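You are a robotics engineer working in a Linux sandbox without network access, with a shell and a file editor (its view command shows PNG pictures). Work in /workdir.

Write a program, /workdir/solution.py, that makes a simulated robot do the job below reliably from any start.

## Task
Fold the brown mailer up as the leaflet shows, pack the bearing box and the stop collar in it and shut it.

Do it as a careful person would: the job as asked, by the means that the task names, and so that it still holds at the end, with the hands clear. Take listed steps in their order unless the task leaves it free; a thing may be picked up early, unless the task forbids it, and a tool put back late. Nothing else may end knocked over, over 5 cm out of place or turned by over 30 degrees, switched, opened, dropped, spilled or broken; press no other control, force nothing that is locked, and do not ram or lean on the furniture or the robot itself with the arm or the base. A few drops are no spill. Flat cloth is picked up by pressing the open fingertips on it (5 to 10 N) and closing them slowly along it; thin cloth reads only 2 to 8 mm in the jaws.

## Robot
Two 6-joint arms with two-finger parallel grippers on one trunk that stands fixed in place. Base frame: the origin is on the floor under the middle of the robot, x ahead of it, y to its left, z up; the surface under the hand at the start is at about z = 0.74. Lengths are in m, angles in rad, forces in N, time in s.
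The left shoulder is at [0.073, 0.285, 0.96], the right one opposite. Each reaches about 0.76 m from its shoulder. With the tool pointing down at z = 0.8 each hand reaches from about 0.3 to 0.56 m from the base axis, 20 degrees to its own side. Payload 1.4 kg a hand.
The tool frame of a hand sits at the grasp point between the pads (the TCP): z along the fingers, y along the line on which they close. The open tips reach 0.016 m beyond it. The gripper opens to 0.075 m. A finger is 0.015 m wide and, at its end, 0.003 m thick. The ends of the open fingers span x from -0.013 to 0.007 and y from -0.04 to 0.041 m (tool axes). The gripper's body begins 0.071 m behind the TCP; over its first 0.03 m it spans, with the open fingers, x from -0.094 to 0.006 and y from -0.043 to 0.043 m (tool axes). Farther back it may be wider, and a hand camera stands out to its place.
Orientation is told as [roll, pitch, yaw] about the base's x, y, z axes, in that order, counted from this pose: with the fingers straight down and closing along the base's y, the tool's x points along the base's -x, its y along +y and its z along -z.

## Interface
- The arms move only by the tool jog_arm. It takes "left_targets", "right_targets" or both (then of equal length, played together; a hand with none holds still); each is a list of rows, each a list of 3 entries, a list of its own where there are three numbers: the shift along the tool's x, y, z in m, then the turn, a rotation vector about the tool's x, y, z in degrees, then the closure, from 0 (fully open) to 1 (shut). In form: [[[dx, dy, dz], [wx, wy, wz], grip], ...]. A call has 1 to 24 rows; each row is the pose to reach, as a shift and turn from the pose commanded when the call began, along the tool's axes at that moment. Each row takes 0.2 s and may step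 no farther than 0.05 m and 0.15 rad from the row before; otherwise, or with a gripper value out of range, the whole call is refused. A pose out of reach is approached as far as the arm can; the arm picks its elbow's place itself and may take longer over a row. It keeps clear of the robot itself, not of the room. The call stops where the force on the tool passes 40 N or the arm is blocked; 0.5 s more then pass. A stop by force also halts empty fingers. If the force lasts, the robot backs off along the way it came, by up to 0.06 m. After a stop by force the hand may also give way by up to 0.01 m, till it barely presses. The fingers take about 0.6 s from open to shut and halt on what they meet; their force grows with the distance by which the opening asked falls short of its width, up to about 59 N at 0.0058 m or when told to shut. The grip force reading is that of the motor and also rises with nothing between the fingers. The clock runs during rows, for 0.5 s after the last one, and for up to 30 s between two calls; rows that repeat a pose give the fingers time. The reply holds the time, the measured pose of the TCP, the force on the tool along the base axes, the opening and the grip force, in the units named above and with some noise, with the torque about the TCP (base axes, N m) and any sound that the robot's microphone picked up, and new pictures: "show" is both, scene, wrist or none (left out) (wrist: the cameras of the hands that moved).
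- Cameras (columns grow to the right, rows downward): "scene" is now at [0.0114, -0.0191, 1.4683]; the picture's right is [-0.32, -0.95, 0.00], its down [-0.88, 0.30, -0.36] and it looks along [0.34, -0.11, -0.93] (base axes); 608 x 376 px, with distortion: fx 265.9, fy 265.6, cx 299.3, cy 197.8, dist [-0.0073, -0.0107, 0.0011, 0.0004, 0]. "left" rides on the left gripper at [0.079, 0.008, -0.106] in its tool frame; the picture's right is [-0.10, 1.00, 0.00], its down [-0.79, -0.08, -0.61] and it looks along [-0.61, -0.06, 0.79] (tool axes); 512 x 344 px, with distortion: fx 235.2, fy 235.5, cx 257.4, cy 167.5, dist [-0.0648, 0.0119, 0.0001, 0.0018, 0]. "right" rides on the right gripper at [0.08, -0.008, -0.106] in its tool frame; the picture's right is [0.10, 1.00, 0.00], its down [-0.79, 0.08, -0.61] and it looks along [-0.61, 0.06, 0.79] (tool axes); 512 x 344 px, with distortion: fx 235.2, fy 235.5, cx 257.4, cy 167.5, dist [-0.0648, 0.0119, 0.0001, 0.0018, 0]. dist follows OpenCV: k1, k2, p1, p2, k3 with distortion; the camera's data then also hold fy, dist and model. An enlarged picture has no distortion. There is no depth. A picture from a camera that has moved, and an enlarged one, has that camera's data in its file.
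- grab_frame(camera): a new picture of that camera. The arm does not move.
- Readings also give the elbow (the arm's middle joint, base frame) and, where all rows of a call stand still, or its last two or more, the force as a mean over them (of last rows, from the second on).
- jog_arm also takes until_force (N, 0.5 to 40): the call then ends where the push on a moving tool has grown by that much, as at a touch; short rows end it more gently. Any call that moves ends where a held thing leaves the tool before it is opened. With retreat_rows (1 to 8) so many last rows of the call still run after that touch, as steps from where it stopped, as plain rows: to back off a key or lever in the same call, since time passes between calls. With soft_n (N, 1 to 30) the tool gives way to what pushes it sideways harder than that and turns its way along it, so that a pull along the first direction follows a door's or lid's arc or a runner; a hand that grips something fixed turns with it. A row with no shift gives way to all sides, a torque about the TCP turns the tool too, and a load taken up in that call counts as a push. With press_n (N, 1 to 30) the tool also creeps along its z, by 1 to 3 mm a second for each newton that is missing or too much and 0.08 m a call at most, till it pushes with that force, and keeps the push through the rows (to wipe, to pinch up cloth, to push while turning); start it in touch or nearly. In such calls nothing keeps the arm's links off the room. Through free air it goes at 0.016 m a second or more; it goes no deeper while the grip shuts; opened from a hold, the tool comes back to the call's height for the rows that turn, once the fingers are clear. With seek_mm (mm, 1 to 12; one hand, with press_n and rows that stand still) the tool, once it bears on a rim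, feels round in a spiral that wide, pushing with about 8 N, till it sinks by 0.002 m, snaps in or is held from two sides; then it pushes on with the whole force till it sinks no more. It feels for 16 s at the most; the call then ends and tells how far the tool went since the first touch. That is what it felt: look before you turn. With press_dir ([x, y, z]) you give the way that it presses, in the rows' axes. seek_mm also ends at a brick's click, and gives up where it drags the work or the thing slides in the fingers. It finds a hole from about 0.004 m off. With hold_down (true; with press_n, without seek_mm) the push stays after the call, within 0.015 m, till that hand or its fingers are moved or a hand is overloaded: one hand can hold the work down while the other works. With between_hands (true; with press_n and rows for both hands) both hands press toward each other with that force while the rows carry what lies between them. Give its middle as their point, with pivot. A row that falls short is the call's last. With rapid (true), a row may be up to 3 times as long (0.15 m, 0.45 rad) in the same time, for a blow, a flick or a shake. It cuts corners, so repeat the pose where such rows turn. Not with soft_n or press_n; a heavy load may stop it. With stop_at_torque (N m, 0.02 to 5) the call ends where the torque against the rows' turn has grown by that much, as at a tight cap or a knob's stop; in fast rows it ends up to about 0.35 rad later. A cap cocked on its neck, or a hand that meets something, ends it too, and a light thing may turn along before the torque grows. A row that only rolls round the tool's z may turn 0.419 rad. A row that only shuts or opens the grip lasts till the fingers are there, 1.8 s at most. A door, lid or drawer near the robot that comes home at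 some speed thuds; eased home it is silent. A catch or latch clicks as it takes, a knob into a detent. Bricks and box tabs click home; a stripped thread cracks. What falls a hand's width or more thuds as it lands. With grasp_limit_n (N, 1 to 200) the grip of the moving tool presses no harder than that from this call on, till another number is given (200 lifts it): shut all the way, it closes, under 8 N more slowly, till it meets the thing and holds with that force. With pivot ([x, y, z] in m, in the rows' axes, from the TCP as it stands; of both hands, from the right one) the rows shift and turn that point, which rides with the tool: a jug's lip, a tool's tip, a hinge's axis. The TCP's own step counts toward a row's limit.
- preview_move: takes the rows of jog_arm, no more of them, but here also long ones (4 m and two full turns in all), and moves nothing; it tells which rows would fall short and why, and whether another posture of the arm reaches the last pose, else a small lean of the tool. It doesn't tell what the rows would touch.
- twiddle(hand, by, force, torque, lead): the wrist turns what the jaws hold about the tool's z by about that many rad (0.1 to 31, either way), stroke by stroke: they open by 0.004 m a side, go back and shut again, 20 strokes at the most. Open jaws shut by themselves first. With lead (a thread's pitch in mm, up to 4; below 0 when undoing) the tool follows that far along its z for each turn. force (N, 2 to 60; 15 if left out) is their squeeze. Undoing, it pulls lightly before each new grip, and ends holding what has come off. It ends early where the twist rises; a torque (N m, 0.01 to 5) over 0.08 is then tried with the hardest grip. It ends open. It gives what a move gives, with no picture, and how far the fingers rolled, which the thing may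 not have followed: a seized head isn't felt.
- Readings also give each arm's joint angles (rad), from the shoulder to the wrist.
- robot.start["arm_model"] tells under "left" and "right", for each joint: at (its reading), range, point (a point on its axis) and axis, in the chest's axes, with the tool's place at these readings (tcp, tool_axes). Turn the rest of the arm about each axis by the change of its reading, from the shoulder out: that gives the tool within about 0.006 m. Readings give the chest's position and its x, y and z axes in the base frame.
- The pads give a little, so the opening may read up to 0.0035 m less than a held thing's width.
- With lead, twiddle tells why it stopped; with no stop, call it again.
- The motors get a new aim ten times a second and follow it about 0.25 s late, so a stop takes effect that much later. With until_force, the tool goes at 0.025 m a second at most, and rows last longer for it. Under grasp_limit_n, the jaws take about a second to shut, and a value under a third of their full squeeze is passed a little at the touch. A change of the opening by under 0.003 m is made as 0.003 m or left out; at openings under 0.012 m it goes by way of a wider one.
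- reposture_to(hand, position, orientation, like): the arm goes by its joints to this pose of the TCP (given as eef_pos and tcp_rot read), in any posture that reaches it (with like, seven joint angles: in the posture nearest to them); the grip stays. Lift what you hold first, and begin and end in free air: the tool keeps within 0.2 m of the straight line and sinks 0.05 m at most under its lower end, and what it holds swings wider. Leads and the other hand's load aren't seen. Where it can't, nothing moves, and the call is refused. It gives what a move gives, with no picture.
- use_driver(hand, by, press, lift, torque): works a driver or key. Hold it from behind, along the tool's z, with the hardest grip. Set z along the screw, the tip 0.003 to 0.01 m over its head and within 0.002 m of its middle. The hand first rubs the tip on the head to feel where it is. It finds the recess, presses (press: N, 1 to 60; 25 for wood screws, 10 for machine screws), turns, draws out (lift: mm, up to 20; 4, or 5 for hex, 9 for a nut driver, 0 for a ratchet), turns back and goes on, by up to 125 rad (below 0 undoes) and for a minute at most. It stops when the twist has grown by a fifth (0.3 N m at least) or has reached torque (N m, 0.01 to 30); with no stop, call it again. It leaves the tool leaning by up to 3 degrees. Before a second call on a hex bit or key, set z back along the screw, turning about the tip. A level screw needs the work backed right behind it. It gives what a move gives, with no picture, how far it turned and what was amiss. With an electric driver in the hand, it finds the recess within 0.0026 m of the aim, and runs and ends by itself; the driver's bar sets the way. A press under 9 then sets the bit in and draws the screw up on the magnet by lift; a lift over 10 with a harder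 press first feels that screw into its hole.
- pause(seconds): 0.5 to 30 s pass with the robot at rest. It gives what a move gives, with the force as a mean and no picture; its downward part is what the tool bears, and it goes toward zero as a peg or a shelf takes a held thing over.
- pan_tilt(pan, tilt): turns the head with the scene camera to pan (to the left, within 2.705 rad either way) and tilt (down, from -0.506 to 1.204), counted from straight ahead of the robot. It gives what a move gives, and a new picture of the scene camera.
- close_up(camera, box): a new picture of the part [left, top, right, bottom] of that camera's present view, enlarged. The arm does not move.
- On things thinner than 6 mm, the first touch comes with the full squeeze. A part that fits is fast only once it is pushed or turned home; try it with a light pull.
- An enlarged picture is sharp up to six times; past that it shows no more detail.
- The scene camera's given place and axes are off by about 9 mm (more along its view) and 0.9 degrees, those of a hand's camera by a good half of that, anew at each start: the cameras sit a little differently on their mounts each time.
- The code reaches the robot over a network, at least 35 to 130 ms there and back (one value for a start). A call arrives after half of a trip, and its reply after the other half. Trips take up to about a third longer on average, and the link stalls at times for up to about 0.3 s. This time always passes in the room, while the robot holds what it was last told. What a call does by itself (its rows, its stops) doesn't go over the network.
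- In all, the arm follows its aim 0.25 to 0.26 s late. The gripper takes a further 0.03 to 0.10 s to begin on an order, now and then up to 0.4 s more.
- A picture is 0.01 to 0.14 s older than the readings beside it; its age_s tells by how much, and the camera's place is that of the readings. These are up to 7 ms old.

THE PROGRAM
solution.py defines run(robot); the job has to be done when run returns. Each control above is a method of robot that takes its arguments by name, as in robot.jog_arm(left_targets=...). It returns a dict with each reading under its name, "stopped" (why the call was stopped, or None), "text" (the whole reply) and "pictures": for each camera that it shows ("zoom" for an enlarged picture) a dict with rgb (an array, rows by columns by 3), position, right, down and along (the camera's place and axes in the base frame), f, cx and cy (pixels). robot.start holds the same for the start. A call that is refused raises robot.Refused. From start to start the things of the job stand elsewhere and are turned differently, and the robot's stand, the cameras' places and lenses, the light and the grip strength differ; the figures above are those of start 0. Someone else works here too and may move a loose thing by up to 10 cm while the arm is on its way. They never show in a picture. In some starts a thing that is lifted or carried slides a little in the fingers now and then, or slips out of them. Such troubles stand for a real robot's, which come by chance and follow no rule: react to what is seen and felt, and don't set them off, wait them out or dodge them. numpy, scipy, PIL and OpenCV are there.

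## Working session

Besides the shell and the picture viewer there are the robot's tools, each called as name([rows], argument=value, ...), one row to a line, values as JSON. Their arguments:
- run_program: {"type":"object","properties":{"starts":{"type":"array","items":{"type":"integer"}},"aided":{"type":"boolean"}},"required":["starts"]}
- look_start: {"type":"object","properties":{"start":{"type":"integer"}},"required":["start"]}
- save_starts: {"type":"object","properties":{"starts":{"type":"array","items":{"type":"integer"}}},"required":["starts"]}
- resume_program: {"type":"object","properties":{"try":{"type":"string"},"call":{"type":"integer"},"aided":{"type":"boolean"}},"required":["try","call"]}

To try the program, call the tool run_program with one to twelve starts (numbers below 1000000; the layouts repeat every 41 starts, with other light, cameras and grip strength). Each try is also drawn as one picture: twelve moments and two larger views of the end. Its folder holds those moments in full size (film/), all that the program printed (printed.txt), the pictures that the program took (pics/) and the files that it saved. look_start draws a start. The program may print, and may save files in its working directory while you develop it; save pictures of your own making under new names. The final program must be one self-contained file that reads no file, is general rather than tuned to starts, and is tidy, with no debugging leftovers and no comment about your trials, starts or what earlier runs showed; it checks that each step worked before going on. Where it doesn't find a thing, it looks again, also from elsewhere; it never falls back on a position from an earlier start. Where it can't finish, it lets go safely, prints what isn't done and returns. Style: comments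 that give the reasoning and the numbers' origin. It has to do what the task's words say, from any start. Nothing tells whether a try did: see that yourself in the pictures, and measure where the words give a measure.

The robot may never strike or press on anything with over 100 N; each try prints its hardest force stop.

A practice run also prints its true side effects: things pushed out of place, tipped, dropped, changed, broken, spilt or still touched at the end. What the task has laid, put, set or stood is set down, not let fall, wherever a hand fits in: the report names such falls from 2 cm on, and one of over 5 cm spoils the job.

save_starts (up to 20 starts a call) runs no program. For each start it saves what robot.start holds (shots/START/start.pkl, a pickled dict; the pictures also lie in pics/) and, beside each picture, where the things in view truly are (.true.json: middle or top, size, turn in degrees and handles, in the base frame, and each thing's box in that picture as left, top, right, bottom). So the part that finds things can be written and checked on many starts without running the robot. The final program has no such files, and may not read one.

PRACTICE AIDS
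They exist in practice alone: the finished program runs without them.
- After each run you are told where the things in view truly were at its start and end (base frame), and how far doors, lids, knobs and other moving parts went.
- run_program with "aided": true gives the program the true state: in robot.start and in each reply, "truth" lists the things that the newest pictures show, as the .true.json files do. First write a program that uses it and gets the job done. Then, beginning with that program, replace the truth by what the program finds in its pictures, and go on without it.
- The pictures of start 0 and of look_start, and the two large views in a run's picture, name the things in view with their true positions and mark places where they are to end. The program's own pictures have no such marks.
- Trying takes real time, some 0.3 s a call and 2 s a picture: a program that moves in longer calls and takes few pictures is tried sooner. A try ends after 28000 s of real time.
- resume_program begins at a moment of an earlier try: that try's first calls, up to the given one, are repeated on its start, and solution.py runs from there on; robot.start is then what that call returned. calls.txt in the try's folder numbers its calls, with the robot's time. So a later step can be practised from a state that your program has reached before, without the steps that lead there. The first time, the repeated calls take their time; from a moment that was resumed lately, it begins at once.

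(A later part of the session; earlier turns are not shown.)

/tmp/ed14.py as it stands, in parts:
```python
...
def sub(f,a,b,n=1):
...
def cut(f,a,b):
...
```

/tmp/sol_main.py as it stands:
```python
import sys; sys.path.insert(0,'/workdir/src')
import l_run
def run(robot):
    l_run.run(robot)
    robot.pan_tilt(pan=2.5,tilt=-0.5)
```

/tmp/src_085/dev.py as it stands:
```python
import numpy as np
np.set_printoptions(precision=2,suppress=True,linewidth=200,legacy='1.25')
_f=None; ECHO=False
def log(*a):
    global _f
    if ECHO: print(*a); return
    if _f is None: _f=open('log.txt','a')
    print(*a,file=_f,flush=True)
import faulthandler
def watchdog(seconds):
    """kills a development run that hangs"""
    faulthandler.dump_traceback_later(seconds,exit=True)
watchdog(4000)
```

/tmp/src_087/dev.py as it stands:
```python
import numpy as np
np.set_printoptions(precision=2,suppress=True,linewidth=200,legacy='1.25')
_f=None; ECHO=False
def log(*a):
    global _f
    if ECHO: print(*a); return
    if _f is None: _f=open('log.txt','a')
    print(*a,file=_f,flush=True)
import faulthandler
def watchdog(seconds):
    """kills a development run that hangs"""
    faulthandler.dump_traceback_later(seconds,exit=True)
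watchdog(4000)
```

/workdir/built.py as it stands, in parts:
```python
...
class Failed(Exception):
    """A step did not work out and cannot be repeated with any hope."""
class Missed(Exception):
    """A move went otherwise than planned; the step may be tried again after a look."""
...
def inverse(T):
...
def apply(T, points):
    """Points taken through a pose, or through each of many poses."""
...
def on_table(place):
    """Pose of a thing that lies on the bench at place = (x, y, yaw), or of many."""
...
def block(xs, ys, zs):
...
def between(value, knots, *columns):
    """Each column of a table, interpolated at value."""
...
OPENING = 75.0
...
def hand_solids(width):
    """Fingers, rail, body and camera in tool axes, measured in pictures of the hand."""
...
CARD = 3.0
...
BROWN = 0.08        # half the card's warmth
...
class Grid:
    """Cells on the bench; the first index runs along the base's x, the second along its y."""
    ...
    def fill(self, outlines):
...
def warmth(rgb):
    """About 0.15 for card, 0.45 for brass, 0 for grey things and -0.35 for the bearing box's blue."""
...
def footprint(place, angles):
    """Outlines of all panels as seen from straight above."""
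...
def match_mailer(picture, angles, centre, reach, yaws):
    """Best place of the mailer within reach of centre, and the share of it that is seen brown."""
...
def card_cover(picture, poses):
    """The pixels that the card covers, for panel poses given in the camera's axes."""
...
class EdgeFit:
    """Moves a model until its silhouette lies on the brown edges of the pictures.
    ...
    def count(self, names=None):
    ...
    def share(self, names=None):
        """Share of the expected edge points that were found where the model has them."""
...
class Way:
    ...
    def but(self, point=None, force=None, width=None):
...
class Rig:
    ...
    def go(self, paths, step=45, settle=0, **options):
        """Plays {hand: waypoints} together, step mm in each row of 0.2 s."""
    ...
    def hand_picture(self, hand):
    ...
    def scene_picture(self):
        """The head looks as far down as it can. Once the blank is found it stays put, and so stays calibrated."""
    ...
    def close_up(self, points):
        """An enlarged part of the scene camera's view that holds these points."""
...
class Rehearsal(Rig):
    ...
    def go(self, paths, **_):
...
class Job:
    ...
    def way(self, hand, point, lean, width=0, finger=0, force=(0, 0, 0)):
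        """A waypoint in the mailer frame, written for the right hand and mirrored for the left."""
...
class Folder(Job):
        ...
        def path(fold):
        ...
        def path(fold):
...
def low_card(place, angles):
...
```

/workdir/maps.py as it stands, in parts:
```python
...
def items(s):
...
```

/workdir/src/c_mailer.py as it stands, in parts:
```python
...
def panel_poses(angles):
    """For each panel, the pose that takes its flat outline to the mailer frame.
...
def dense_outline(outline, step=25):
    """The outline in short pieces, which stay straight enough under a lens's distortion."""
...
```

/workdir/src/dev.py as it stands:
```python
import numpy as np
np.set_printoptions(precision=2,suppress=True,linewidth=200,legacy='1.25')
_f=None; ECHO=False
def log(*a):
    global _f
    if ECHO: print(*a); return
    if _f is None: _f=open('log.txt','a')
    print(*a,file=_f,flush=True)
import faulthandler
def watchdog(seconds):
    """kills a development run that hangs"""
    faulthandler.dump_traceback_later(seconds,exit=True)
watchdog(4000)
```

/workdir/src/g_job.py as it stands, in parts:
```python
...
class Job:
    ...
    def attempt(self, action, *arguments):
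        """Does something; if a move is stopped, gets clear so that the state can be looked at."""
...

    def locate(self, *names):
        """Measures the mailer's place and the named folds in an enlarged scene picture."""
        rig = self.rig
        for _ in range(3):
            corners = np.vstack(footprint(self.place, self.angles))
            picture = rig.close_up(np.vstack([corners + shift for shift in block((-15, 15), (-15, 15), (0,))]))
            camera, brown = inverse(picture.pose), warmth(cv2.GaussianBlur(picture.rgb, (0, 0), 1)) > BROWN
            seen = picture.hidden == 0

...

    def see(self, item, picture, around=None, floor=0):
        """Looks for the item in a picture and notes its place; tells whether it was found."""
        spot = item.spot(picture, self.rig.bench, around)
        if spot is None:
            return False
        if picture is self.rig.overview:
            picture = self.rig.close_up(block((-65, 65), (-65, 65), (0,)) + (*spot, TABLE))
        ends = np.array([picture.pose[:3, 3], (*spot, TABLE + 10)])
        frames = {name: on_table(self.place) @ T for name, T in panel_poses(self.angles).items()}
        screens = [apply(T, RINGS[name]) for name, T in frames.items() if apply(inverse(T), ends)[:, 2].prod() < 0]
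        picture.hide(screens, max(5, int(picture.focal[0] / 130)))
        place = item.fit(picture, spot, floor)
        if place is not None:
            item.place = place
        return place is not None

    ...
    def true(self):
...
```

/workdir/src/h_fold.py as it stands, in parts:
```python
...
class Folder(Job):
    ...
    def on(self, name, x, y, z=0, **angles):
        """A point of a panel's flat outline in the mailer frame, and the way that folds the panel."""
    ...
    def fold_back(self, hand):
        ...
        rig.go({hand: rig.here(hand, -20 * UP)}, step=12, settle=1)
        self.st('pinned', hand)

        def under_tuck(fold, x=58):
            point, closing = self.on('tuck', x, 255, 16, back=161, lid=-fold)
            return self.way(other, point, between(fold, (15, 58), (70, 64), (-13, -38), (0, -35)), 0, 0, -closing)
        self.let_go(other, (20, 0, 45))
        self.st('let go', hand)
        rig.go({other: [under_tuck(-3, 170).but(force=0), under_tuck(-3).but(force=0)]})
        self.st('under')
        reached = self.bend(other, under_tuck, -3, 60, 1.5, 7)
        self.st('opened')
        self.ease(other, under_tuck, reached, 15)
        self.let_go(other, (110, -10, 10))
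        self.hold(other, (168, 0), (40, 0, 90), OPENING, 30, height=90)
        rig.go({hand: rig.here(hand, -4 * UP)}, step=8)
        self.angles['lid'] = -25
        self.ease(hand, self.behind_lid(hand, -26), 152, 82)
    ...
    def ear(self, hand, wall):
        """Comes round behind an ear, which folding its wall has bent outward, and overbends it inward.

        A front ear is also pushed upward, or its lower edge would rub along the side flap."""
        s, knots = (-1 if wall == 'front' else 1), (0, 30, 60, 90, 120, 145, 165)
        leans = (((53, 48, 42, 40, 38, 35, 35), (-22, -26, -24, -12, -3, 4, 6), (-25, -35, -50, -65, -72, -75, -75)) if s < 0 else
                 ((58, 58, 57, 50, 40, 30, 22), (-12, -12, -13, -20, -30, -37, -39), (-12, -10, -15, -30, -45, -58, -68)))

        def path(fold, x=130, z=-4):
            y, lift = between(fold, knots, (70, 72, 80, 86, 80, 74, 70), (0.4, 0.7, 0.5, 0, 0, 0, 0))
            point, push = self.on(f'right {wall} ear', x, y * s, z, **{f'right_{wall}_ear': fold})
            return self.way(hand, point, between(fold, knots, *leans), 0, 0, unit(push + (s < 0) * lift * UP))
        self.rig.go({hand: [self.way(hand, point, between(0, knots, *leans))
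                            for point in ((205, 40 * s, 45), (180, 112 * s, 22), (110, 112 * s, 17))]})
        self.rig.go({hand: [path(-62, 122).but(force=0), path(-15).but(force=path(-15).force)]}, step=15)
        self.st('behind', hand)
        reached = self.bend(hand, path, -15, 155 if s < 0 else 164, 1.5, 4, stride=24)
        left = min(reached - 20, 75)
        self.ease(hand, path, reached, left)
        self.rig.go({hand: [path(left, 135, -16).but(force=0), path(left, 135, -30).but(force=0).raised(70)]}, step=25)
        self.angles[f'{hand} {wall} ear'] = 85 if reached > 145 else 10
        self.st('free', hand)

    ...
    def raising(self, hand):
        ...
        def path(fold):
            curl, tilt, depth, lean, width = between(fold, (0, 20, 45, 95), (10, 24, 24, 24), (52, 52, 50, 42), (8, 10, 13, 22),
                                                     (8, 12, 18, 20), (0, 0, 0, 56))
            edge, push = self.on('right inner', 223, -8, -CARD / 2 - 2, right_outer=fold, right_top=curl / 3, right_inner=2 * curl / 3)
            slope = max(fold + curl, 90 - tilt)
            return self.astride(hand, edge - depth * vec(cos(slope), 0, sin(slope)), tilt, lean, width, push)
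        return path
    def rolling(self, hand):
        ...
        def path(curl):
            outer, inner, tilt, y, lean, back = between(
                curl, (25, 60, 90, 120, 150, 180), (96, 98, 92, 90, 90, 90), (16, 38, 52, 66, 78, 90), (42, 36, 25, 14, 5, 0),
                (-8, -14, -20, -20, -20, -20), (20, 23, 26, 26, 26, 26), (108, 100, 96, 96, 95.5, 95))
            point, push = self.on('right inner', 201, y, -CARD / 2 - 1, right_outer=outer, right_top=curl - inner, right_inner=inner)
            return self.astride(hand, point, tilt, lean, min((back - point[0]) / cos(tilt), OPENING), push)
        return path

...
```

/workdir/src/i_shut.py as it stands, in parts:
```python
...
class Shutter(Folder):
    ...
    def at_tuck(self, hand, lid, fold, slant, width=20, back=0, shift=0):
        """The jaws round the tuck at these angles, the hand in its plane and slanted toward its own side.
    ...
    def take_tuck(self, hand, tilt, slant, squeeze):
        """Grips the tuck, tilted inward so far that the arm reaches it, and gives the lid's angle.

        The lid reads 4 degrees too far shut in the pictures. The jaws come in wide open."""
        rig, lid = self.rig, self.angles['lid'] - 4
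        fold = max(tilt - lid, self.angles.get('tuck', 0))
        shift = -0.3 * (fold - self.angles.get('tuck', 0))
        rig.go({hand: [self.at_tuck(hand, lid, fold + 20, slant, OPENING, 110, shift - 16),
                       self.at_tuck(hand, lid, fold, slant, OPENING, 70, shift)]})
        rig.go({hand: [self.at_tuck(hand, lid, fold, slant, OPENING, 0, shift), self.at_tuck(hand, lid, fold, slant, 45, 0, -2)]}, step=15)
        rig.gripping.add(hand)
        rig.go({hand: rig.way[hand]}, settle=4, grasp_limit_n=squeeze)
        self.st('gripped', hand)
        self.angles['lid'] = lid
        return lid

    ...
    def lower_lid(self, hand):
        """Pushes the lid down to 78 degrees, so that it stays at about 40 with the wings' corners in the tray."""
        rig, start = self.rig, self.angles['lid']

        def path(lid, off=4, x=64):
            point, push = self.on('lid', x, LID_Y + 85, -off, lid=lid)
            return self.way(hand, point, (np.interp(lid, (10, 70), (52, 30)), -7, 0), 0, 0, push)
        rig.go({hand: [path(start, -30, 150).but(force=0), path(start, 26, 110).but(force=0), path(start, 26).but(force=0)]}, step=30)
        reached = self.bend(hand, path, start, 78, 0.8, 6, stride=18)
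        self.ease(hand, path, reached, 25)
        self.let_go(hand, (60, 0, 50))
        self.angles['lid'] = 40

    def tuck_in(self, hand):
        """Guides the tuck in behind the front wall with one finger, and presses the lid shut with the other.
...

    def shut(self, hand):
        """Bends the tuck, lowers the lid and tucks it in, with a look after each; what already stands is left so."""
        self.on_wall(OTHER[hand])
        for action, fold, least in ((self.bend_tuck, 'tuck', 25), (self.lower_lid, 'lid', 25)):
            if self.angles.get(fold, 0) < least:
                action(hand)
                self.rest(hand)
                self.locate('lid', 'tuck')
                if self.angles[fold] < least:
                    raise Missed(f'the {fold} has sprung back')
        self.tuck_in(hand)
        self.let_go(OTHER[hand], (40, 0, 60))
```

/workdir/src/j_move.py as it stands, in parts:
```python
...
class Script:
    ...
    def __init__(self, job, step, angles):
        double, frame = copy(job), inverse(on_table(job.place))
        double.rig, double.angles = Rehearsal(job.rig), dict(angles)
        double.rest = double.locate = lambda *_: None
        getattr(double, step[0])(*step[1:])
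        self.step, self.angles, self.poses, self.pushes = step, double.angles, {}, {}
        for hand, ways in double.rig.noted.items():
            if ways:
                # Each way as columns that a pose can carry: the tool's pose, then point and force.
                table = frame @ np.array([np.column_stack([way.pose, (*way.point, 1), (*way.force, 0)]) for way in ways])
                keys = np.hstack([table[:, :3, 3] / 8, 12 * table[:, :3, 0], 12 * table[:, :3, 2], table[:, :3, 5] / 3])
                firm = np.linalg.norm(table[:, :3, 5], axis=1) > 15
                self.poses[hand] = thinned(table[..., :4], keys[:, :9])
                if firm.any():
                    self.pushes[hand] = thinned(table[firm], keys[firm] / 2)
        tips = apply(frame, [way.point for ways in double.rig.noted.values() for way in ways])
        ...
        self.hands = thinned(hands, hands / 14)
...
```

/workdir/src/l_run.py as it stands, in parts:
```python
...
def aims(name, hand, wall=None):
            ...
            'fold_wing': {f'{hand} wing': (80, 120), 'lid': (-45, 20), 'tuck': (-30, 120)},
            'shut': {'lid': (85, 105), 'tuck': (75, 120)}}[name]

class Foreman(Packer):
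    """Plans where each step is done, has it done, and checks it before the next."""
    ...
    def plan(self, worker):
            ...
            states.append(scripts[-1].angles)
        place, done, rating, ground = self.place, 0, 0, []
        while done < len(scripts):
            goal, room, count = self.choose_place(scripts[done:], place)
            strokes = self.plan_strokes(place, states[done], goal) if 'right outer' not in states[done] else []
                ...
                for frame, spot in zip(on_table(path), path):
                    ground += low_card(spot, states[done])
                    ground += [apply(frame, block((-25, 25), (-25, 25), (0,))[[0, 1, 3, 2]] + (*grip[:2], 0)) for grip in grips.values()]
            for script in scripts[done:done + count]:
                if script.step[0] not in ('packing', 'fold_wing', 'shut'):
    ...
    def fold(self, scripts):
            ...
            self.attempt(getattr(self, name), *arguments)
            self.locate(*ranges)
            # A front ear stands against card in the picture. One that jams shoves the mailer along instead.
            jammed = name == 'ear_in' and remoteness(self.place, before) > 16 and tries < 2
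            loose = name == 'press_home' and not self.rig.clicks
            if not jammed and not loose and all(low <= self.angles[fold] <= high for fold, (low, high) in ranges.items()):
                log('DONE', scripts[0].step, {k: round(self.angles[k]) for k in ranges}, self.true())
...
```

```bash
cd /workdir; cat > clr.py <<'E'
import sys; sys.path.insert(0,'/workdir/src')
import dev; dev.ECHO=True
from l_run import *
from scipy.spatial import ConvexHull
import matplotlib_stub if False else None
E
cat > clr.py <<'E'
import sys; sys.path.insert(0,'/workdir/src')
import dev; dev.ECHO=True
from l_run import *
from scipy.spatial import ConvexHull
g=Grid((-230,-125),(230,290),2)
DENSE={n:np.column_stack([p:=np.vstack([g.points[g.fill([P[3]]).ravel()>0],dense_outline(P[3],1.5)[:,:2]]),np.zeros(len(p))]) for n,P in PANELS.items()}
j=Foreman.__new__(Foreman); j.place=vec(420,0,AHEAD); j.angles={}; j.tries=0
def gaps(way,angles,lim=12):
    H=[ConvexHull(s+np.random.RandomState(0).normal(0,1e-3,s.shape)).equations for s in hand_solids(way.width)]
    out={}
    for n,T in panel_poses(angles).items():
        P=apply(inverse(way.pose)@on_table(j.place)@T,DENSE[n])
        d=min(((P@h[:,:3].T+h[:,3]).max(1)).min() for h in H)-1.5
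        if d<lim: out[n]=round(d,1)
    z=min(apply(way.pose,s)[:,2].min() for s in hand_solids(way.width))-TABLE
    if z<lim: out['table']=round(z,1)
    return out
def local(way): return apply(inverse(on_table(j.place)),way.point).round(0)
E
python - <<'E'
from clr import *
A={'back':162,'lid':2,'front':36,'right wing':18,'left wing':0}
for z,y,ly,lx in ((16,255,-13,70),(22,255,-13,70),(22,262,-13,70),(24,264,-16,74),(22,262,-20,76)):
    print('==',z,y,ly,lx)
    for x in (120,90,76,66,58):
        p,c=j.on('tuck',x,y,z,back=161,lid=3); w=j.way('left',p,(lx,ly,0)); print(x,local(w),gaps(w,A))
print('ear')
A={'back':80,'lid':-22,'front':87,'right front ear':-38}
for y in (-104,-112,-120):
  for x in (160,145,130,120,110):
    w=j.way('right',(x,y,18),(53,-22,-25)); print(local(w),gaps(w,A,20))
E
```

```text
== 16 255 -13 70
120 [-120. -138.   44.] {}
90 [ -90. -138.   44.] {'tuck': 11.8, 'left front ear': 11.0}
76 [ -76. -138.   44.] {'tuck': 4.6, 'left front ear': 10.8, 'left wing': 8.6}
66 [ -66. -138.   44.] {'front': 9.5, 'lid': 8.7, 'tuck': -0.5, 'left front ear': 11.3, 'left wing': 6.1}
58 [ -58. -138.   44.] {'front': 9.5, 'lid': 4.3, 'tuck': -4.2, 'left front ear': 10.7, 'left wing': 4.0}
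== 22 255 -13 70
120 [-120. -139.   38.] {}
90 [ -90. -139.   38.] {'left front ear': 7.9}
76 [ -76. -139.   38.] {'tuck': 8.3, 'left front ear': 7.0, 'left wing': 9.6}
66 [ -66. -139.   38.] {'front': 7.8, 'lid': 9.5, 'tuck': 2.8, 'left front ear': 6.8, 'left wing': 4.6}
58 [ -58. -139.   38.] {'front': 5.7, 'lid': 5.1, 'tuck': -1.1, 'left front ear': 6.1, 'left wing': 0.6}
== 22 262 -13 70
120 [-120. -146.   40.] {}
90 [ -90. -146.   40.] {}
76 [ -76. -146.   40.] {'tuck': 8.1, 'left front ear': 10.7}
66 [ -66. -146.   40.] {'tuck': 2.9, 'left front ear': 10.2, 'left wing': 10.5}
58 [ -58. -146.   40.] {'front': 9.2, 'lid': 10.9, 'tuck': -0.9, 'left front ear': 9.3, 'left wing': 4.9}
== 24 264 -16 74
120 [-120. -149.   39.] {}
90 [ -90. -149.   39.] {}
76 [ -76. -149.   39.] {'tuck': 10.1, 'left front ear': 10.3}
66 [ -66. -149.   39.] {'tuck': 4.9, 'left front ear': 8.0}
58 [ -58. -149.   39.] {'tuck': 1.5, 'left front ear': 6.5, 'left wing': 7.9}
== 22 262 -20 76
120 [-120. -146.   40.] {'table': 10.5}
90 [ -90. -146.   40.] {'table': 10.5}
76 [ -76. -146.   40.] {'tuck': 8.8, 'left front ear': 11.3, 'table': 10.5}
66 [ -66. -146.   40.] {'tuck': 4.6, 'left front ear': 9.6, 'table': 10.5}
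58 [ -58. -146.   40.] {'front': 11.6, 'tuck': 0.7, 'left front ear': 8.0, 'left wing': 10.2, 'table': 10.5}
ear
[ 160. -104.   18.] {'table': 15.7}
[ 145. -104.   18.] {'right front ear': 12.1, 'table': 15.7}
[ 130. -104.   18.] {'right front ear': 4.3, 'table': 15.7}
[ 120. -104.   18.] {'right front ear': 0.8, 'table': 15.7}
[ 110. -104.   18.] {'right front ear': -3.2, 'right inner': 13.8, 'table': 15.7}
[ 160. -112.   18.] {'table': 15.7}
[ 145. -112.   18.] {'right front ear': 15.6, 'table': 15.7}
[ 130. -112.   18.] {'right front ear': 9.6, 'table': 15.7}
[ 120. -112.   18.] {'right front ear': 6.0, 'table': 15.7}
[ 110. -112.   18.] {'right front ear': 2.0, 'right inner': 16.4, 'table': 15.7}
[ 160. -120.   18.] {'table': 15.7}
[ 145. -120.   18.] {'table': 15.7}
[ 130. -120.   18.] {'right front ear': 14.8, 'table': 15.7}
[ 120. -120.   18.] {'right front ear': 11.3, 'table': 15.7}
[ 110. -120.   18.] {'right front ear': 7.3, 'right inner': 19.0, 'table': 15.7}
```

```bash
cd /workdir; python - <<'E'
exec(open('/tmp/ed14.py').read())
f='h_fold.py'
sub(f,"point, closing = self.on('tuck', x, 255, 16, back=161, lid=-fold)","point, closing = self.on('tuck', x, 258, 16, back=161, lid=-fold)")
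sub(f,"""        rig.go({other: [under_tuck(-3, 170).but(force=0), under_tuck(-3).but(force=0)]})
""","""        low = -6 - self.tries       # about midway between the tuck and the front wall's ear below it
        rig.go({other: [under_tuck(low, x).but(force=0) for x in (170, 170, 58)]})
""")
sub(f,"""        self.rig.go({hand: [self.way(hand, point, between(0, knots, *leans))
                            for point in ((205, 40 * s, 45), (180, 112 * s, 22), (110, 112 * s, 17))]})
""","""        # The finger's broad back passes 7 mm from the ear's end. The corner is repeated so that it is not cut.
        wide = 112 if s > 0 else -119 - 2 * self.tries
        self.rig.go({hand: [self.way(hand, point, between(0, knots, *leans))
                            for point in ((205, 40 * s, 45), (180, wide, 22), (180, wide, 22), (110, wide, 17))]})
""")
sub(f,"""            edge, push = self.on('right inner', 223, -8, -CARD / 2 - 2, right_outer=fold, right_top=curl / 3, right_inner=2 * curl / 3)
""","""            edge, push = self.on('right inner', 223, -8, -CARD / 2 - 2,
                                 right_outer=fold, right_top=curl / 3, right_inner=2 * curl / 3)
""")
sub(f,"""            point, push = self.on('right inner', 201, y, -CARD / 2 - 1, right_outer=outer, right_top=curl - inner, right_inner=inner)
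""","""            point, push = self.on('right inner', 201, y, -CARD / 2 - 1,
                                  right_outer=outer, right_top=curl - inner, right_inner=inner)
""")
f='i_shut.py'
sub(f,"""        rig.go({hand: [self.at_tuck(hand, lid, fold, slant, OPENING, 0, shift), self.at_tuck(hand, lid, fold, slant, 45, 0, -2)]}, step=15)
""","""        rig.go({hand: [self.at_tuck(hand, lid, fold, slant, OPENING, 0, shift),
                       self.at_tuck(hand, lid, fold, slant, 45, 0, -2)]}, step=15)
""")
sub(f,"""        rig.go({hand: [path(start, -30, 150).but(force=0), path(start, 26, 110).but(force=0), path(start, 26).but(force=0)]}, step=30)
""","""        rig.go({hand: [path(start, off, x).but(force=0) for off, x in ((-30, 150), (26, 110), (26, 64))]}, step=30)
""")
sub('l_run.py',"""                    ground += low_card(spot, states[done])
                    ground += [apply(frame, block((-25, 25), (-25, 25), (0,))[[0, 1, 3, 2]] + (*grip[:2], 0)) for grip in grips.values()]
""","""                    ground += low_card(spot, states[done])
                    ground += [apply(frame, fingers + (*grip[:2], 0)) for grip in grips.values()]
""")
sub('l_run.py',"        place, done, rating, ground = self.place, 0, 0, []\n","        place, done, rating, ground = self.place, 0, 0, []\n        fingers = block((-25, 25), (-25, 25), (0,))[[0, 1, 3, 2]]\n")
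E
python build.py; cat /tmp/m9.py; python /tmp/m9.py 087 8 12 2>&1 | cut -c1-130 | tail -32
```

```text
attributes only stored: set()
2407 lines; over 132: []
import sys,time,glob,re; sys.path.insert(0,'/workdir'); sys.path.insert(0,'/workdir/src')
from l_run import *
import dev,l_run; dev.watchdog(560)
for s in map(int,sys.argv[2:]):
    run=f'{sys.argv[1]}_start{s}'; n=min(int(re.findall(r'\d+',f)[-1]) for f in glob.glob(f'runs/{run}/state_*'))
    j=Foreman.restore(None,run,n); j.tries=0
    t=time.time(); out=[]; l_run.log=lambda *a:out.append(f'{a[2][0][:9]}{a[3].astype(int)}{a[4]}x{a[5]}/{a[6]}'.replace('  ',' ').replace('[ ','['))
    for h in('right','left'): out.append('\n   '+h[0]); out.append(round(j.plan(h)[0]))
    print(s,j.place.round(),round(time.time()-t),*out,flush=True)
8 [ 374. -123. -103.] 10 
   r lift_back[370 -120 -100]30x1/1 lift_fron[450 -75 -100]27x4/1 ear_in[460 -15 -90]25x9/1 fold_wing[390 15 -90]31x1/0 fold_wing[
   l lift_back[330 -30 -96]30x1/1 lift_fron[450 30 -88]23x5/1 ear_in[460 -15 -90]25x8/1 fold_wing[390 -45 -96]31x1/0 fold_wing[380
12 [ 290. -111.  -99.] 15 
   r lift_back[290 -105 -100]20x1/0 lift_fron[450 -120 -90]25x1/1 fold_back[430 -105 -106]35x3/1 ear_in[440 -15 -84]33x2/1 ear_in[
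   l lift_back[300 75 -90]16x1/1 lift_fron[440 75 -90]24x1/1 fold_back[430 60 -80]32x3/1 ear_in[430  30 -100]32x2/1 ear_in[430 15 
```

```bash
cd /workdir; cp built.py solution.py
```

```text
(no output)
```

run_program(starts=[42,45])

```text
start 42: the program ran to its end; ended at 948 s after 524 calls; force stops 0; side effects: none; picture: runs/090_start42/film.png
truly, at the start (base frame, m): brown mailer middle [0.28, -0.018, 0.741], turned -105.0 degrees; bearing box middle [0.327, 0.3, 0.749], turned 162.0 degrees; brown mailer inside top [0.284, -0.019, 0.743], turned -105.0 degrees; stop collar middle [0.461, -0.359, 0.748], turned 2.0 degrees; brown mailer left outer wall middle [0.313, 0.103, 0.741], turned to -0.0 degrees (shut 90.0, open 0.0); brown mailer left wall top middle [0.322, 0.137, 0.741], turned to 0.0 degrees (shut 90.0, open 0.0); brown mailer right back ear middle [0.333, -0.151, 0.741], turned to 0.0 degrees (shut 90.0, open 0.0); brown mailer left inner wall middle [0.331, 0.17, 0.741], turned to 0.0 degrees (shut 90.0, open 0.0); brown mailer right outer wall middle [0.247, -0.138, 0.741], turned to -0.0 degrees (shut 90.0, open 0.0); brown mailer right wall top middle [0.238, -0.172, 0.741], turned to 0.0 degrees (shut 90.0, open 0.0); brown mailer left front ear middle [0.227, 0.116, 0.741], turned to -0.0 degrees (shut 90.0, open 0.0); brown mailer left back ear middle [0.394, 0.07, 0.741], turned to 0.0 degrees (shut 90.0, open 0.0); brown mailer back wall middle [0.365, -0.041, 0.741], turned to -0.0 degrees (shut 90.0, open 0.0); brown mailer right inner wall middle [0.229, -0.205, 0.741], turned to 0.0 degrees (shut 90.0, open 0.0); brown mailer right lid wing middle [0.421, -0.165, 0.741], turned to 0.0 degrees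 (shut 90.0, open 0.0); brown mailer lid middle [0.448, -0.064, 0.741], turned to -0.0 degrees (shut 90.0, open 0.0)
truly, at the end (base frame, m): brown mailer middle [0.38, -0.026, 0.741], turned -91.0 degrees; bearing box middle [0.377, -0.003, 0.752], turned -91.0 degrees; brown mailer left wall top middle [0.381, 0.064, 0.805], turned to 86.9 degrees (shut 90.0, open 0.0); brown mailer right wall top middle [0.379, -0.116, 0.805], turned to 86.9 degrees (shut 90.0, open 0.0); brown mailer left outer wall middle [0.381, 0.067, 0.773], turned to 89.6 degrees (shut 90.0, open 0.0); brown mailer left front ear middle [0.349, 0.064, 0.772], turned to 89.5 degrees (shut 90.0, open 0.0); brown mailer right outer wall middle [0.379, -0.12, 0.773], turned to 89.6 degrees (shut 90.0, open 0.0); brown mailer right front ear middle [0.347, -0.116, 0.772], turned to 89.5 degrees (shut 90.0, open 0.0); brown mailer left inner wall middle [0.381, 0.06, 0.774], turned to 92.4 degrees (shut 90.0, open 0.0); brown mailer left lid wing middle [0.382, 0.056, 0.779], turned to 90.3 degrees (shut 90.0, open 0.0); brown mailer right inner wall middle [0.379, -0.112, 0.774], turned to 92.4 degrees (shut 90.0, open 0.0); brown mailer right lid wing middle [0.38, -0.108, 0.779], turned to 89.7 degrees (shut 90.0, open 0.0); brown mailer lid middle [0.38, -0.026, 0.802], turned to 91.2 degrees (shut 90.0, open 0.0); brown mailer front wall middle [0.323, -0.025, 0.773], turned to 89.2 degrees (shut 90.0, open 0.0); brown mailer tuck flap middle [0.326, -0.025, 0.772], turned to 88.4 degrees (shut 90.0, open 0.0); brown mailer back wall middle [0.436, -0.027, 0.773], turned to 91.2 degrees (shut 90.0, open 0.0)
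truly, parts that move: brown mailer left outer wall turns from 90 (shut) to 0 (open) degrees: -0 at the start, -1.8 to 90.4 on the way, 89.6 at the end; brown mailer left wall top turns from 90 (shut) to 0 (open) degrees: 0 at the start, -0.9 to 97.9 on the way, 86.9 at the end; brown mailer right back ear turns from 90 (shut) to 0 (open) degrees: 0 at the start, -78.8 to 163 on the way, 89.5 at the end; brown mailer left inner wall turns from 90 (shut) to 0 (open) degrees: 0 at the start, 0 to 109.9 on the way, 92.4 at the end; brown mailer right outer wall turns from 90 (shut) to 0 (open) degrees: -0 at the start, -1.1 to 90.4 on the way, 89.6 at the end; brown mailer right wall top turns from 90 (shut) to 0 (open) degrees: 0 at the start, -0.8 to 98 on the way, 86.9 at the end; brown mailer left front ear turns from 90 (shut) to 0 (open) degrees: -0 at the start, -71.4 to 164.4 on the way, 89.5 at the end; brown mailer left back ear turns from 90 (shut) to 0 (open) degrees: 0 at the start, -78.8 to 168.6 on the way, 89.5 at the end
The mailer is folded, packed and shut.

start 45: the program ran to its end; ended at 995 s after 539 calls; force stops 0; side effects: none; picture: runs/090_start45/film.png
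truly, at the start (base frame, m): brown mailer middle [0.382, -0.137, 0.741], turned 38.0 degrees; bearing box middle [0.399, 0.26, 0.749], turned 148.0 degrees; brown mailer inside top [0.38, -0.134, 0.743], turned 38.0 degrees; stop collar middle [0.259, -0.421, 0.748], turned -137.0 degrees; brown mailer lid middle [0.276, 0.001, 0.741], turned to -0.0 degrees (shut 90.0, open 0.0); brown mailer tuck flap middle [0.225, 0.067, 0.741], turned to -0.0 degrees (shut 90.0, open 0.0); brown mailer right lid wing middle [0.359, 0.066, 0.741], turned to 0.0 degrees (shut 90.0, open 0.0); brown mailer back wall middle [0.328, -0.067, 0.741], turned to -0.0 degrees (shut 90.0, open 0.0); brown mailer left lid wing middle [0.192, -0.063, 0.741], turned to 0.0 degrees (shut 90.0, open 0.0); brown mailer right back ear middle [0.42, 0.002, 0.741], turned to 0.0 degrees (shut 90.0, open 0.0); brown mailer left back ear middle [0.238, -0.138, 0.741], turned to 0.0 degrees (shut 90.0, open 0.0); brown mailer left front ear middle [0.344, -0.276, 0.741], turned to -0.0 degrees (shut 90.0, open 0.0); brown mailer right outer wall middle [0.481, -0.06, 0.741], turned to -0.0 degrees (shut 90.0, open 0.0); brown mailer left wall top middle [0.256, -0.234, 0.741], turned to 0.0 degrees (shut 90.0, open 0.0); brown mailer left inner wall middle [0.229, -0.255, 0.741], turned to 0.0 degrees (shut 90.0, open 0.0); brown mailer left outer wall middle [0.284, -0.213, 0.741], turned to -0.0 degrees (shut 90.0, open 0.0)
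truly, at the end (base frame, m): brown mailer middle [0.373, -0.011, 0.741], turned -89.0 degrees; bearing box middle [0.368, 0.009, 0.752], turned -180.0 degrees; stop collar middle [0.367, -0.055, 0.751], turned -106.0 degrees; brown mailer left lid wing middle [0.369, 0.069, 0.819], turned to 93.5 degrees (shut 90.0, open 0.0); brown mailer right lid wing middle [0.371, -0.093, 0.819], turned to 90.3 degrees (shut 90.0, open 0.0); brown mailer left wall top middle [0.372, 0.079, 0.804], turned to 92.9 degrees (shut 90.0, open 0.0); brown mailer right wall top middle [0.374, -0.101, 0.805], turned to 87.4 degrees (shut 90.0, open 0.0); brown mailer left outer wall middle [0.372, 0.082, 0.773], turned to 89.6 degrees (shut 90.0, open 0.0); brown mailer right outer wall middle [0.374, -0.105, 0.773], turned to 89.6 degrees (shut 90.0, open 0.0); brown mailer left inner wall middle [0.372, 0.075, 0.773], turned to 86.4 degrees (shut 90.0, open 0.0); brown mailer right inner wall middle [0.374, -0.097, 0.774], turned to 92.0 degrees (shut 90.0, open 0.0); brown mailer tuck flap middle [0.313, -0.012, 0.864], turned to 49.1 degrees (shut 90.0, open 0.0); brown mailer lid middle [0.384, -0.011, 0.837], turned to 52.2 degrees (shut 90.0, open 0.0); brown mailer front wall middle [0.317, -0.012, 0.773], turned to 90.9 degrees (shut 90.0, open 0.0); brown mailer back wall middle [0.429, -0.01, 0.773], turned to 91.0 degrees (shut 90.0, open 0.0); leaflet middle [0.749, -0.161, 0.873], turned -94.0 degrees
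truly, parts that move: brown mailer lid turns from 90 (shut) to 0 (open) degrees: -0 at the start, -64.8 to 86.7 on the way, 52.2 at the end; brown mailer tuck flap turns from 90 (shut) to 0 (open) degrees: -0 at the start, -11.1 to 105.3 on the way, 49.1 at the end; brown mailer right lid wing turns from 90 (shut) to 0 (open) degrees: 0 at the start, 0 to 169.8 on the way, 90.3 at the end; brown mailer back wall turns from 90 (shut) to 0 (open) degrees: -0 at the start, -0.1 to 162.3 on the way, 91 at the end; brown mailer left lid wing turns from 90 (shut) to 0 (open) degrees: 0 at the start, 0 to 172 on the way, 93.5 at the end; brown mailer right back ear turns from 90 (shut) to 0 (open) degrees: 0 at the start, -78.3 to 161.9 on the way, 89.5 at the end; brown mailer left back ear turns from 90 (shut) to 0 (open) degrees: 0 at the start, -78 to 171 on the way, 89.5 at the end; brown mailer left front ear turns from 90 (shut) to 0 (open) degrees: -0 at the start, -75.2 to 164.6 on the way, 89.5 at the end
side_wall was broken off: the finger did not catch the edge of the card
side_wall has not worked: left outer at 1 degrees, lid at -23 degrees
The mailer is folded, packed and shut.
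```

```bash
cd /workdir; ls runs/090_start45/pics | grep zoom.png | tail -4; tail -32 runs/090_start45/calls.txt | cut -c1-60 | tr '\n' ';'; python mont.py 4 0.8 $(ls runs/090_start45/pics/*zoom.png | tail -4) $(ls runs/090_start42/pics/*zoom.png | tail -4)
```

```text
546_zoom.png
560_zoom.png
572_zoom.png
592_zoom.png
508 946.5 s close_up;509 949.8 s jog_arm;510 951.4 s jog_arm;511 952.6 s jog_arm;512 953.7 s jog_arm;513 954.9 s jog_arm;514 956.0 s jog_arm;515 957.2 s jog_arm;516 959.2 s jog_arm;517 960.8 s jog_arm;518 962.5 s jog_arm;519 962.6 s close_up;520 966.2 s jog_arm;521 967.5 s jog_arm;522 968.5 s jog_arm;523 969.5 s jog_arm;524 970.4 s jog_arm;525 971.4 s jog_arm;526 972.6 s jog_arm;527 974.1 s jog_arm;528 975.7 s jog_arm;529 977.5 s jog_arm;530 979.2 s jog_arm;531 981.0 s jog_arm;532 982.7 s jog_arm;533 985.2 s jog_arm;534 986.6 s jog_arm;535 988.4 s jog_arm;536 990.4 s jog_arm;537 992.3 s jog_arm;538 995.4 s jog_arm;539 995.4 s close_up;
```

View /workdir/v/m.png

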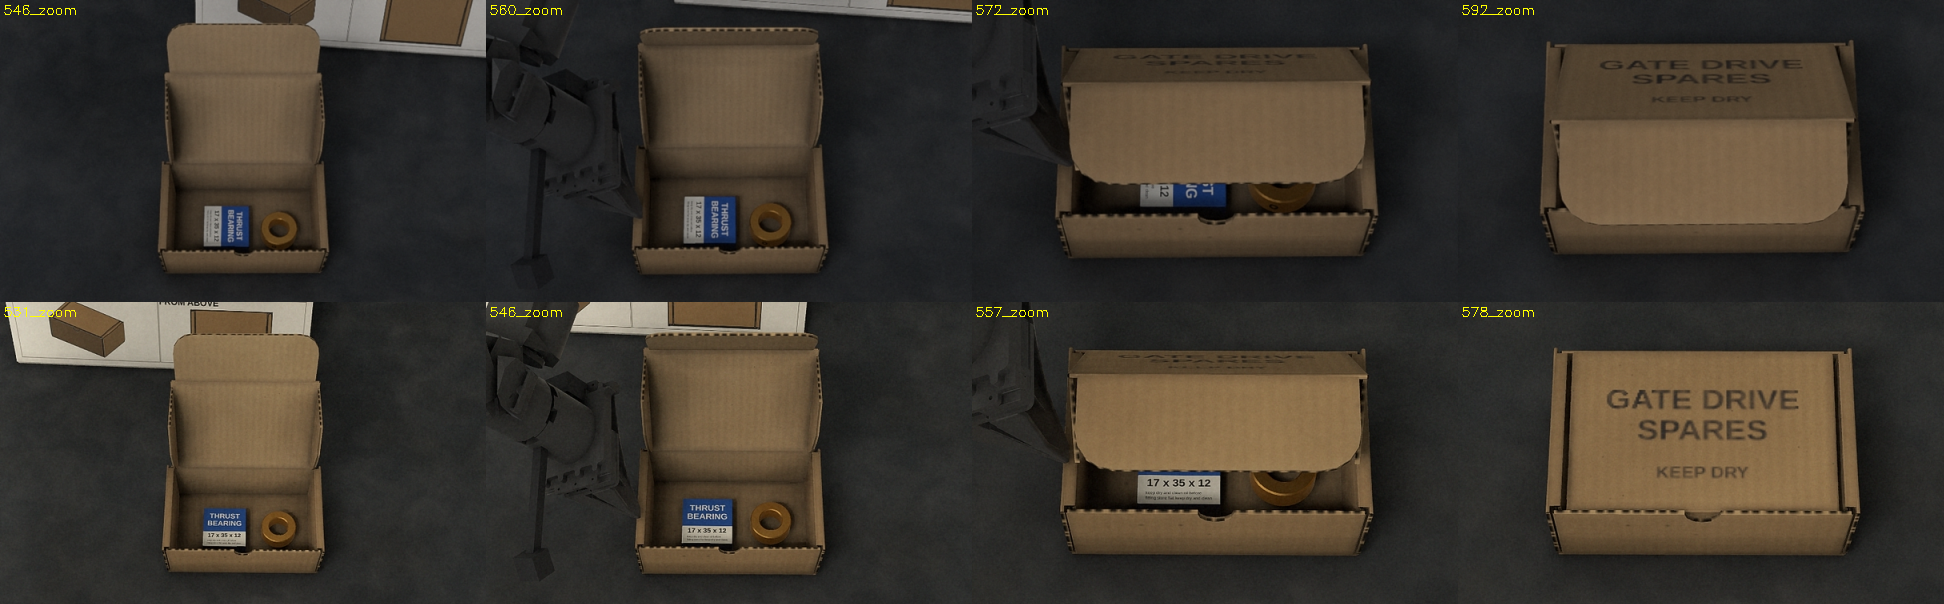

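```bash
cd /workdir; python - <<'E'
exec(open('/tmp/ed14.py').read())
f='g_job.py'
cut(f,"    def locate(self, *names):","    def see(self, item")
sub(f,"    def see(self, item",'''    def explain(self, picture, names):
        """Fits the mailer to a picture: (place, angles of the named folds, overlap with what is brown)."""
        camera, brown = inverse(picture.pose), warmth(cv2.GaussianBlur(picture.rgb, (0, 0), 1)) > BROWN
        seen = picture.hidden == 0

        def model(x):
            angles = {**self.angles, **dict(zip(names, x[3:]))}
            return [{name: camera @ on_table(x[:3]) @ T for name, T in panel_poses(angles).items()}]

        def overlap(x):
            cover = card_cover(picture, model(x)[0]) > 0
            return np.sum(cover & brown & seen) / max(np.sum((cover | brown) & seen), 1)

        def fitted(x):
            reaches = (20, 14, 9, 5, 3, 2) if picture.arm is None else (9, 5, 3, 2)     # a hand's view is not enlarged
            fit = EdgeFit([picture], model, x, [15, 15, 5] + [20] * len(names), reaches)
            log('locate', picture.arm and picture.arm.name, names, fit.x.round(1), 'moved', (fit.x[:3] - self.place).round(1), fit.count(), round(fit.share(), 2), 'iou', round(overlap(fit.x), 3), self.true())
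            return fit.x

        # Edges are sought only near the model. If the mailer has moved, the first fit may lead the folds astray.
        expected = [self.angles.get(name, 0) for name in names]
        x = fitted(np.r_[self.place, expected])
        if np.linalg.norm(x[:2] - self.place[:2]) > 8:
            x = max(x, fitted(np.r_[x[:3], expected]), key=overlap)
        # A fold that stands quite otherwise is found by its area, the one that explains the most first.
        doubtful = set(range(3, len(x)))
        for _ in names:
            others = [(np.r_[x[:k], fold, x[k + 1:]], k) for k in doubtful for fold in range(-30, 111, 10)]
            other, k = max(others, key=lambda other: overlap(other[0]))
            if overlap(other) < overlap(x) + 0.004:
                break
            x = max(x, fitted(other), key=overlap)
            doubtful.remove(k)
        self.picture = picture  #DEV
        return x[:3], dict(zip(names, x[3:])), overlap(x)

    def locate(self, *names):
        """Measures the mailer's place and the named folds in an enlarged scene picture."""
        rig = self.rig
        for _ in range(3):
            corners = np.vstack(footprint(self.place, self.angles))
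            picture = rig.close_up(np.vstack([corners + shift for shift in block((-15, 15), (-15, 15), (0,))]))
            place, angles, overlap = self.explain(picture, names)
            if overlap > 0.75:      # a right fit has 0.85 to 0.97
                self.place = place
                self.angles.update(angles)
                return
            # It has been shoved or moved, so it is sought in the whole view, up to 140 mm away.
            yaws = self.place[2] + np.arange(-44, 45, 4)
            self.place = match_mailer(rig.scene_picture(), self.angles, self.place[:2], 140, yaws)[0]
            log('searched', self.place)
        raise Failed('the mailer does not look as it should')

    def measure(self, hand, *names):
        """Measures the named folds with a hand's camera, from where that is."""
        _, angles, overlap = self.explain(self.rig.hand_picture(hand), names)
        if overlap < 0.5:
            raise Missed('the hand camera does not show the mailer where it should be')
        self.angles.update(angles)

    def see(self, item''')
f='i_shut.py'
sub(f,"    def shut(self, hand):",'''    def look_at_lid(self, hand):
        """From the head, a lid that is ajar has the very outline of a shut one. So a hand looks from the side."""
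        self.rig.go({hand: self.way(hand, (190, 0, 140), (38, 0, 90), OPENING)}, settle=2)
        self.measure(hand, 'lid', 'tuck')

    def shut(self, hand):''')
sub(f,"        self.tuck_in(hand)\n","        keep = dict(self.angles); self.look_at_lid(hand); self.angles = keep  #DEV\n        self.tuck_in(hand)\n")
sub('j_move.py',"double.rest = double.locate = lambda","double.rest = double.locate = double.measure = lambda")
f='l_run.py'
sub(f,"            self.locate(*ranges)\n","            self.locate(*ranges)\n            unseen = name == 'shut' and not self.attempt(self.look_at_lid, *arguments)\n")
sub(f,"            if not jammed and not loose and all(","            if not (unseen or jammed or loose) and all(")
sub(f,"'shut': {'lid': (85, 105), 'tuck': (75, 120)}}","'shut': {'lid': (85, 105), 'tuck': (75, 120), 'left wing': (70, 120), 'right wing': (70, 120)}}")
E
cp /tmp/sol_main.py solution.py; python build.py /tmp/x.py
```

```text
attributes only stored: set()
2426 lines; over 132: []
```

run_program(starts=[45], aided=true)

```text
start 45: the program ran to its end; ended at 1018 s after 545 calls; force stops 0; side effects: none; picture: runs/091_start45/film.png
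truly, at the start (base frame, m): brown mailer middle [0.382, -0.137, 0.741], turned 38.0 degrees; bearing box middle [0.399, 0.26, 0.749], turned 148.0 degrees; brown mailer inside top [0.38, -0.134, 0.743], turned 38.0 degrees; stop collar middle [0.259, -0.421, 0.748], turned -137.0 degrees; brown mailer lid middle [0.276, 0.001, 0.741], turned to -0.0 degrees (shut 90.0, open 0.0); brown mailer tuck flap middle [0.225, 0.067, 0.741], turned to -0.0 degrees (shut 90.0, open 0.0); brown mailer right lid wing middle [0.359, 0.066, 0.741], turned to 0.0 degrees (shut 90.0, open 0.0); brown mailer back wall middle [0.328, -0.067, 0.741], turned to -0.0 degrees (shut 90.0, open 0.0); brown mailer left lid wing middle [0.192, -0.063, 0.741], turned to 0.0 degrees (shut 90.0, open 0.0); brown mailer right back ear middle [0.42, 0.002, 0.741], turned to 0.0 degrees (shut 90.0, open 0.0); brown mailer left back ear middle [0.238, -0.138, 0.741], turned to 0.0 degrees (shut 90.0, open 0.0); brown mailer left front ear middle [0.344, -0.276, 0.741], turned to -0.0 degrees (shut 90.0, open 0.0); brown mailer right outer wall middle [0.481, -0.06, 0.741], turned to -0.0 degrees (shut 90.0, open 0.0); brown mailer left wall top middle [0.256, -0.234, 0.741], turned to 0.0 degrees (shut 90.0, open 0.0); brown mailer left inner wall middle [0.229, -0.255, 0.741], turned to 0.0 degrees (shut 90.0, open 0.0); brown mailer left outer wall middle [0.284, -0.213, 0.741], turned to -0.0 degrees (shut 90.0, open 0.0)
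truly, at the end (base frame, m): brown mailer middle [0.375, -0.011, 0.741], turned -89.0 degrees; bearing box middle [0.367, 0.009, 0.752], turned -179.0 degrees; brown mailer right wall top middle [0.376, -0.101, 0.805], turned to 87.5 degrees (shut 90.0, open 0.0); brown mailer left wall top middle [0.374, 0.079, 0.804], turned to 93.0 degrees (shut 90.0, open 0.0); brown mailer right outer wall middle [0.376, -0.105, 0.773], turned to 89.6 degrees (shut 90.0, open 0.0); brown mailer left outer wall middle [0.373, 0.082, 0.773], turned to 89.6 degrees (shut 90.0, open 0.0); brown mailer right front ear middle [0.344, -0.102, 0.772], turned to 89.5 degrees (shut 90.0, open 0.0); brown mailer left front ear middle [0.342, 0.078, 0.772], turned to 89.5 degrees (shut 90.0, open 0.0); brown mailer right inner wall middle [0.376, -0.098, 0.774], turned to 91.9 degrees (shut 90.0, open 0.0); brown mailer right lid wing middle [0.377, -0.093, 0.779], turned to 90.6 degrees (shut 90.0, open 0.0); brown mailer left inner wall middle [0.374, 0.075, 0.773], turned to 86.3 degrees (shut 90.0, open 0.0); brown mailer left lid wing middle [0.375, 0.069, 0.779], turned to 93.5 degrees (shut 90.0, open 0.0); brown mailer lid middle [0.375, -0.011, 0.802], turned to 91.4 degrees (shut 90.0, open 0.0); brown mailer front wall middle [0.318, -0.012, 0.773], turned to 89.3 degrees (shut 90.0, open 0.0); brown mailer tuck flap middle [0.321, -0.012, 0.772], turned to 88.1 degrees (shut 90.0, open 0.0); brown mailer back wall middle [0.431, -0.01, 0.773], turned to 91.0 degrees (shut 90.0, open 0.0)
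truly, parts that move: brown mailer lid turns from 90 (shut) to 0 (open) degrees: -0 at the start, -64.3 to 91.4 on the way, 91.4 at the end; brown mailer tuck flap turns from 90 (shut) to 0 (open) degrees: -0 at the start, -10.7 to 106.2 on the way, 88.1 at the end; brown mailer right lid wing turns from 90 (shut) to 0 (open) degrees: 0 at the start, 0 to 170.5 on the way, 90.6 at the end; brown mailer back wall turns from 90 (shut) to 0 (open) degrees: -0 at the start, -0.1 to 162.4 on the way, 91 at the end; brown mailer left lid wing turns from 90 (shut) to 0 (open) degrees: 0 at the start, -9 to 171.7 on the way, 93.5 at the end; brown mailer right back ear turns from 90 (shut) to 0 (open) degrees: 0 at the start, -78.4 to 164.1 on the way, 89.5 at the end; brown mailer left back ear turns from 90 (shut) to 0 (open) degrees: 0 at the start, -78.3 to 168.9 on the way, 89.5 at the end; brown mailer left front ear turns from 90 (shut) to 0 (open) degrees: -0 at the start, -76.3 to 165.9 on the way, 89.5 at the end
side_wall was broken off: the finger did not catch the edge of the card
side_wall has not worked: left outer at 1 degrees, lid at -23 degrees
The mailer is folded, packed and shut.
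```

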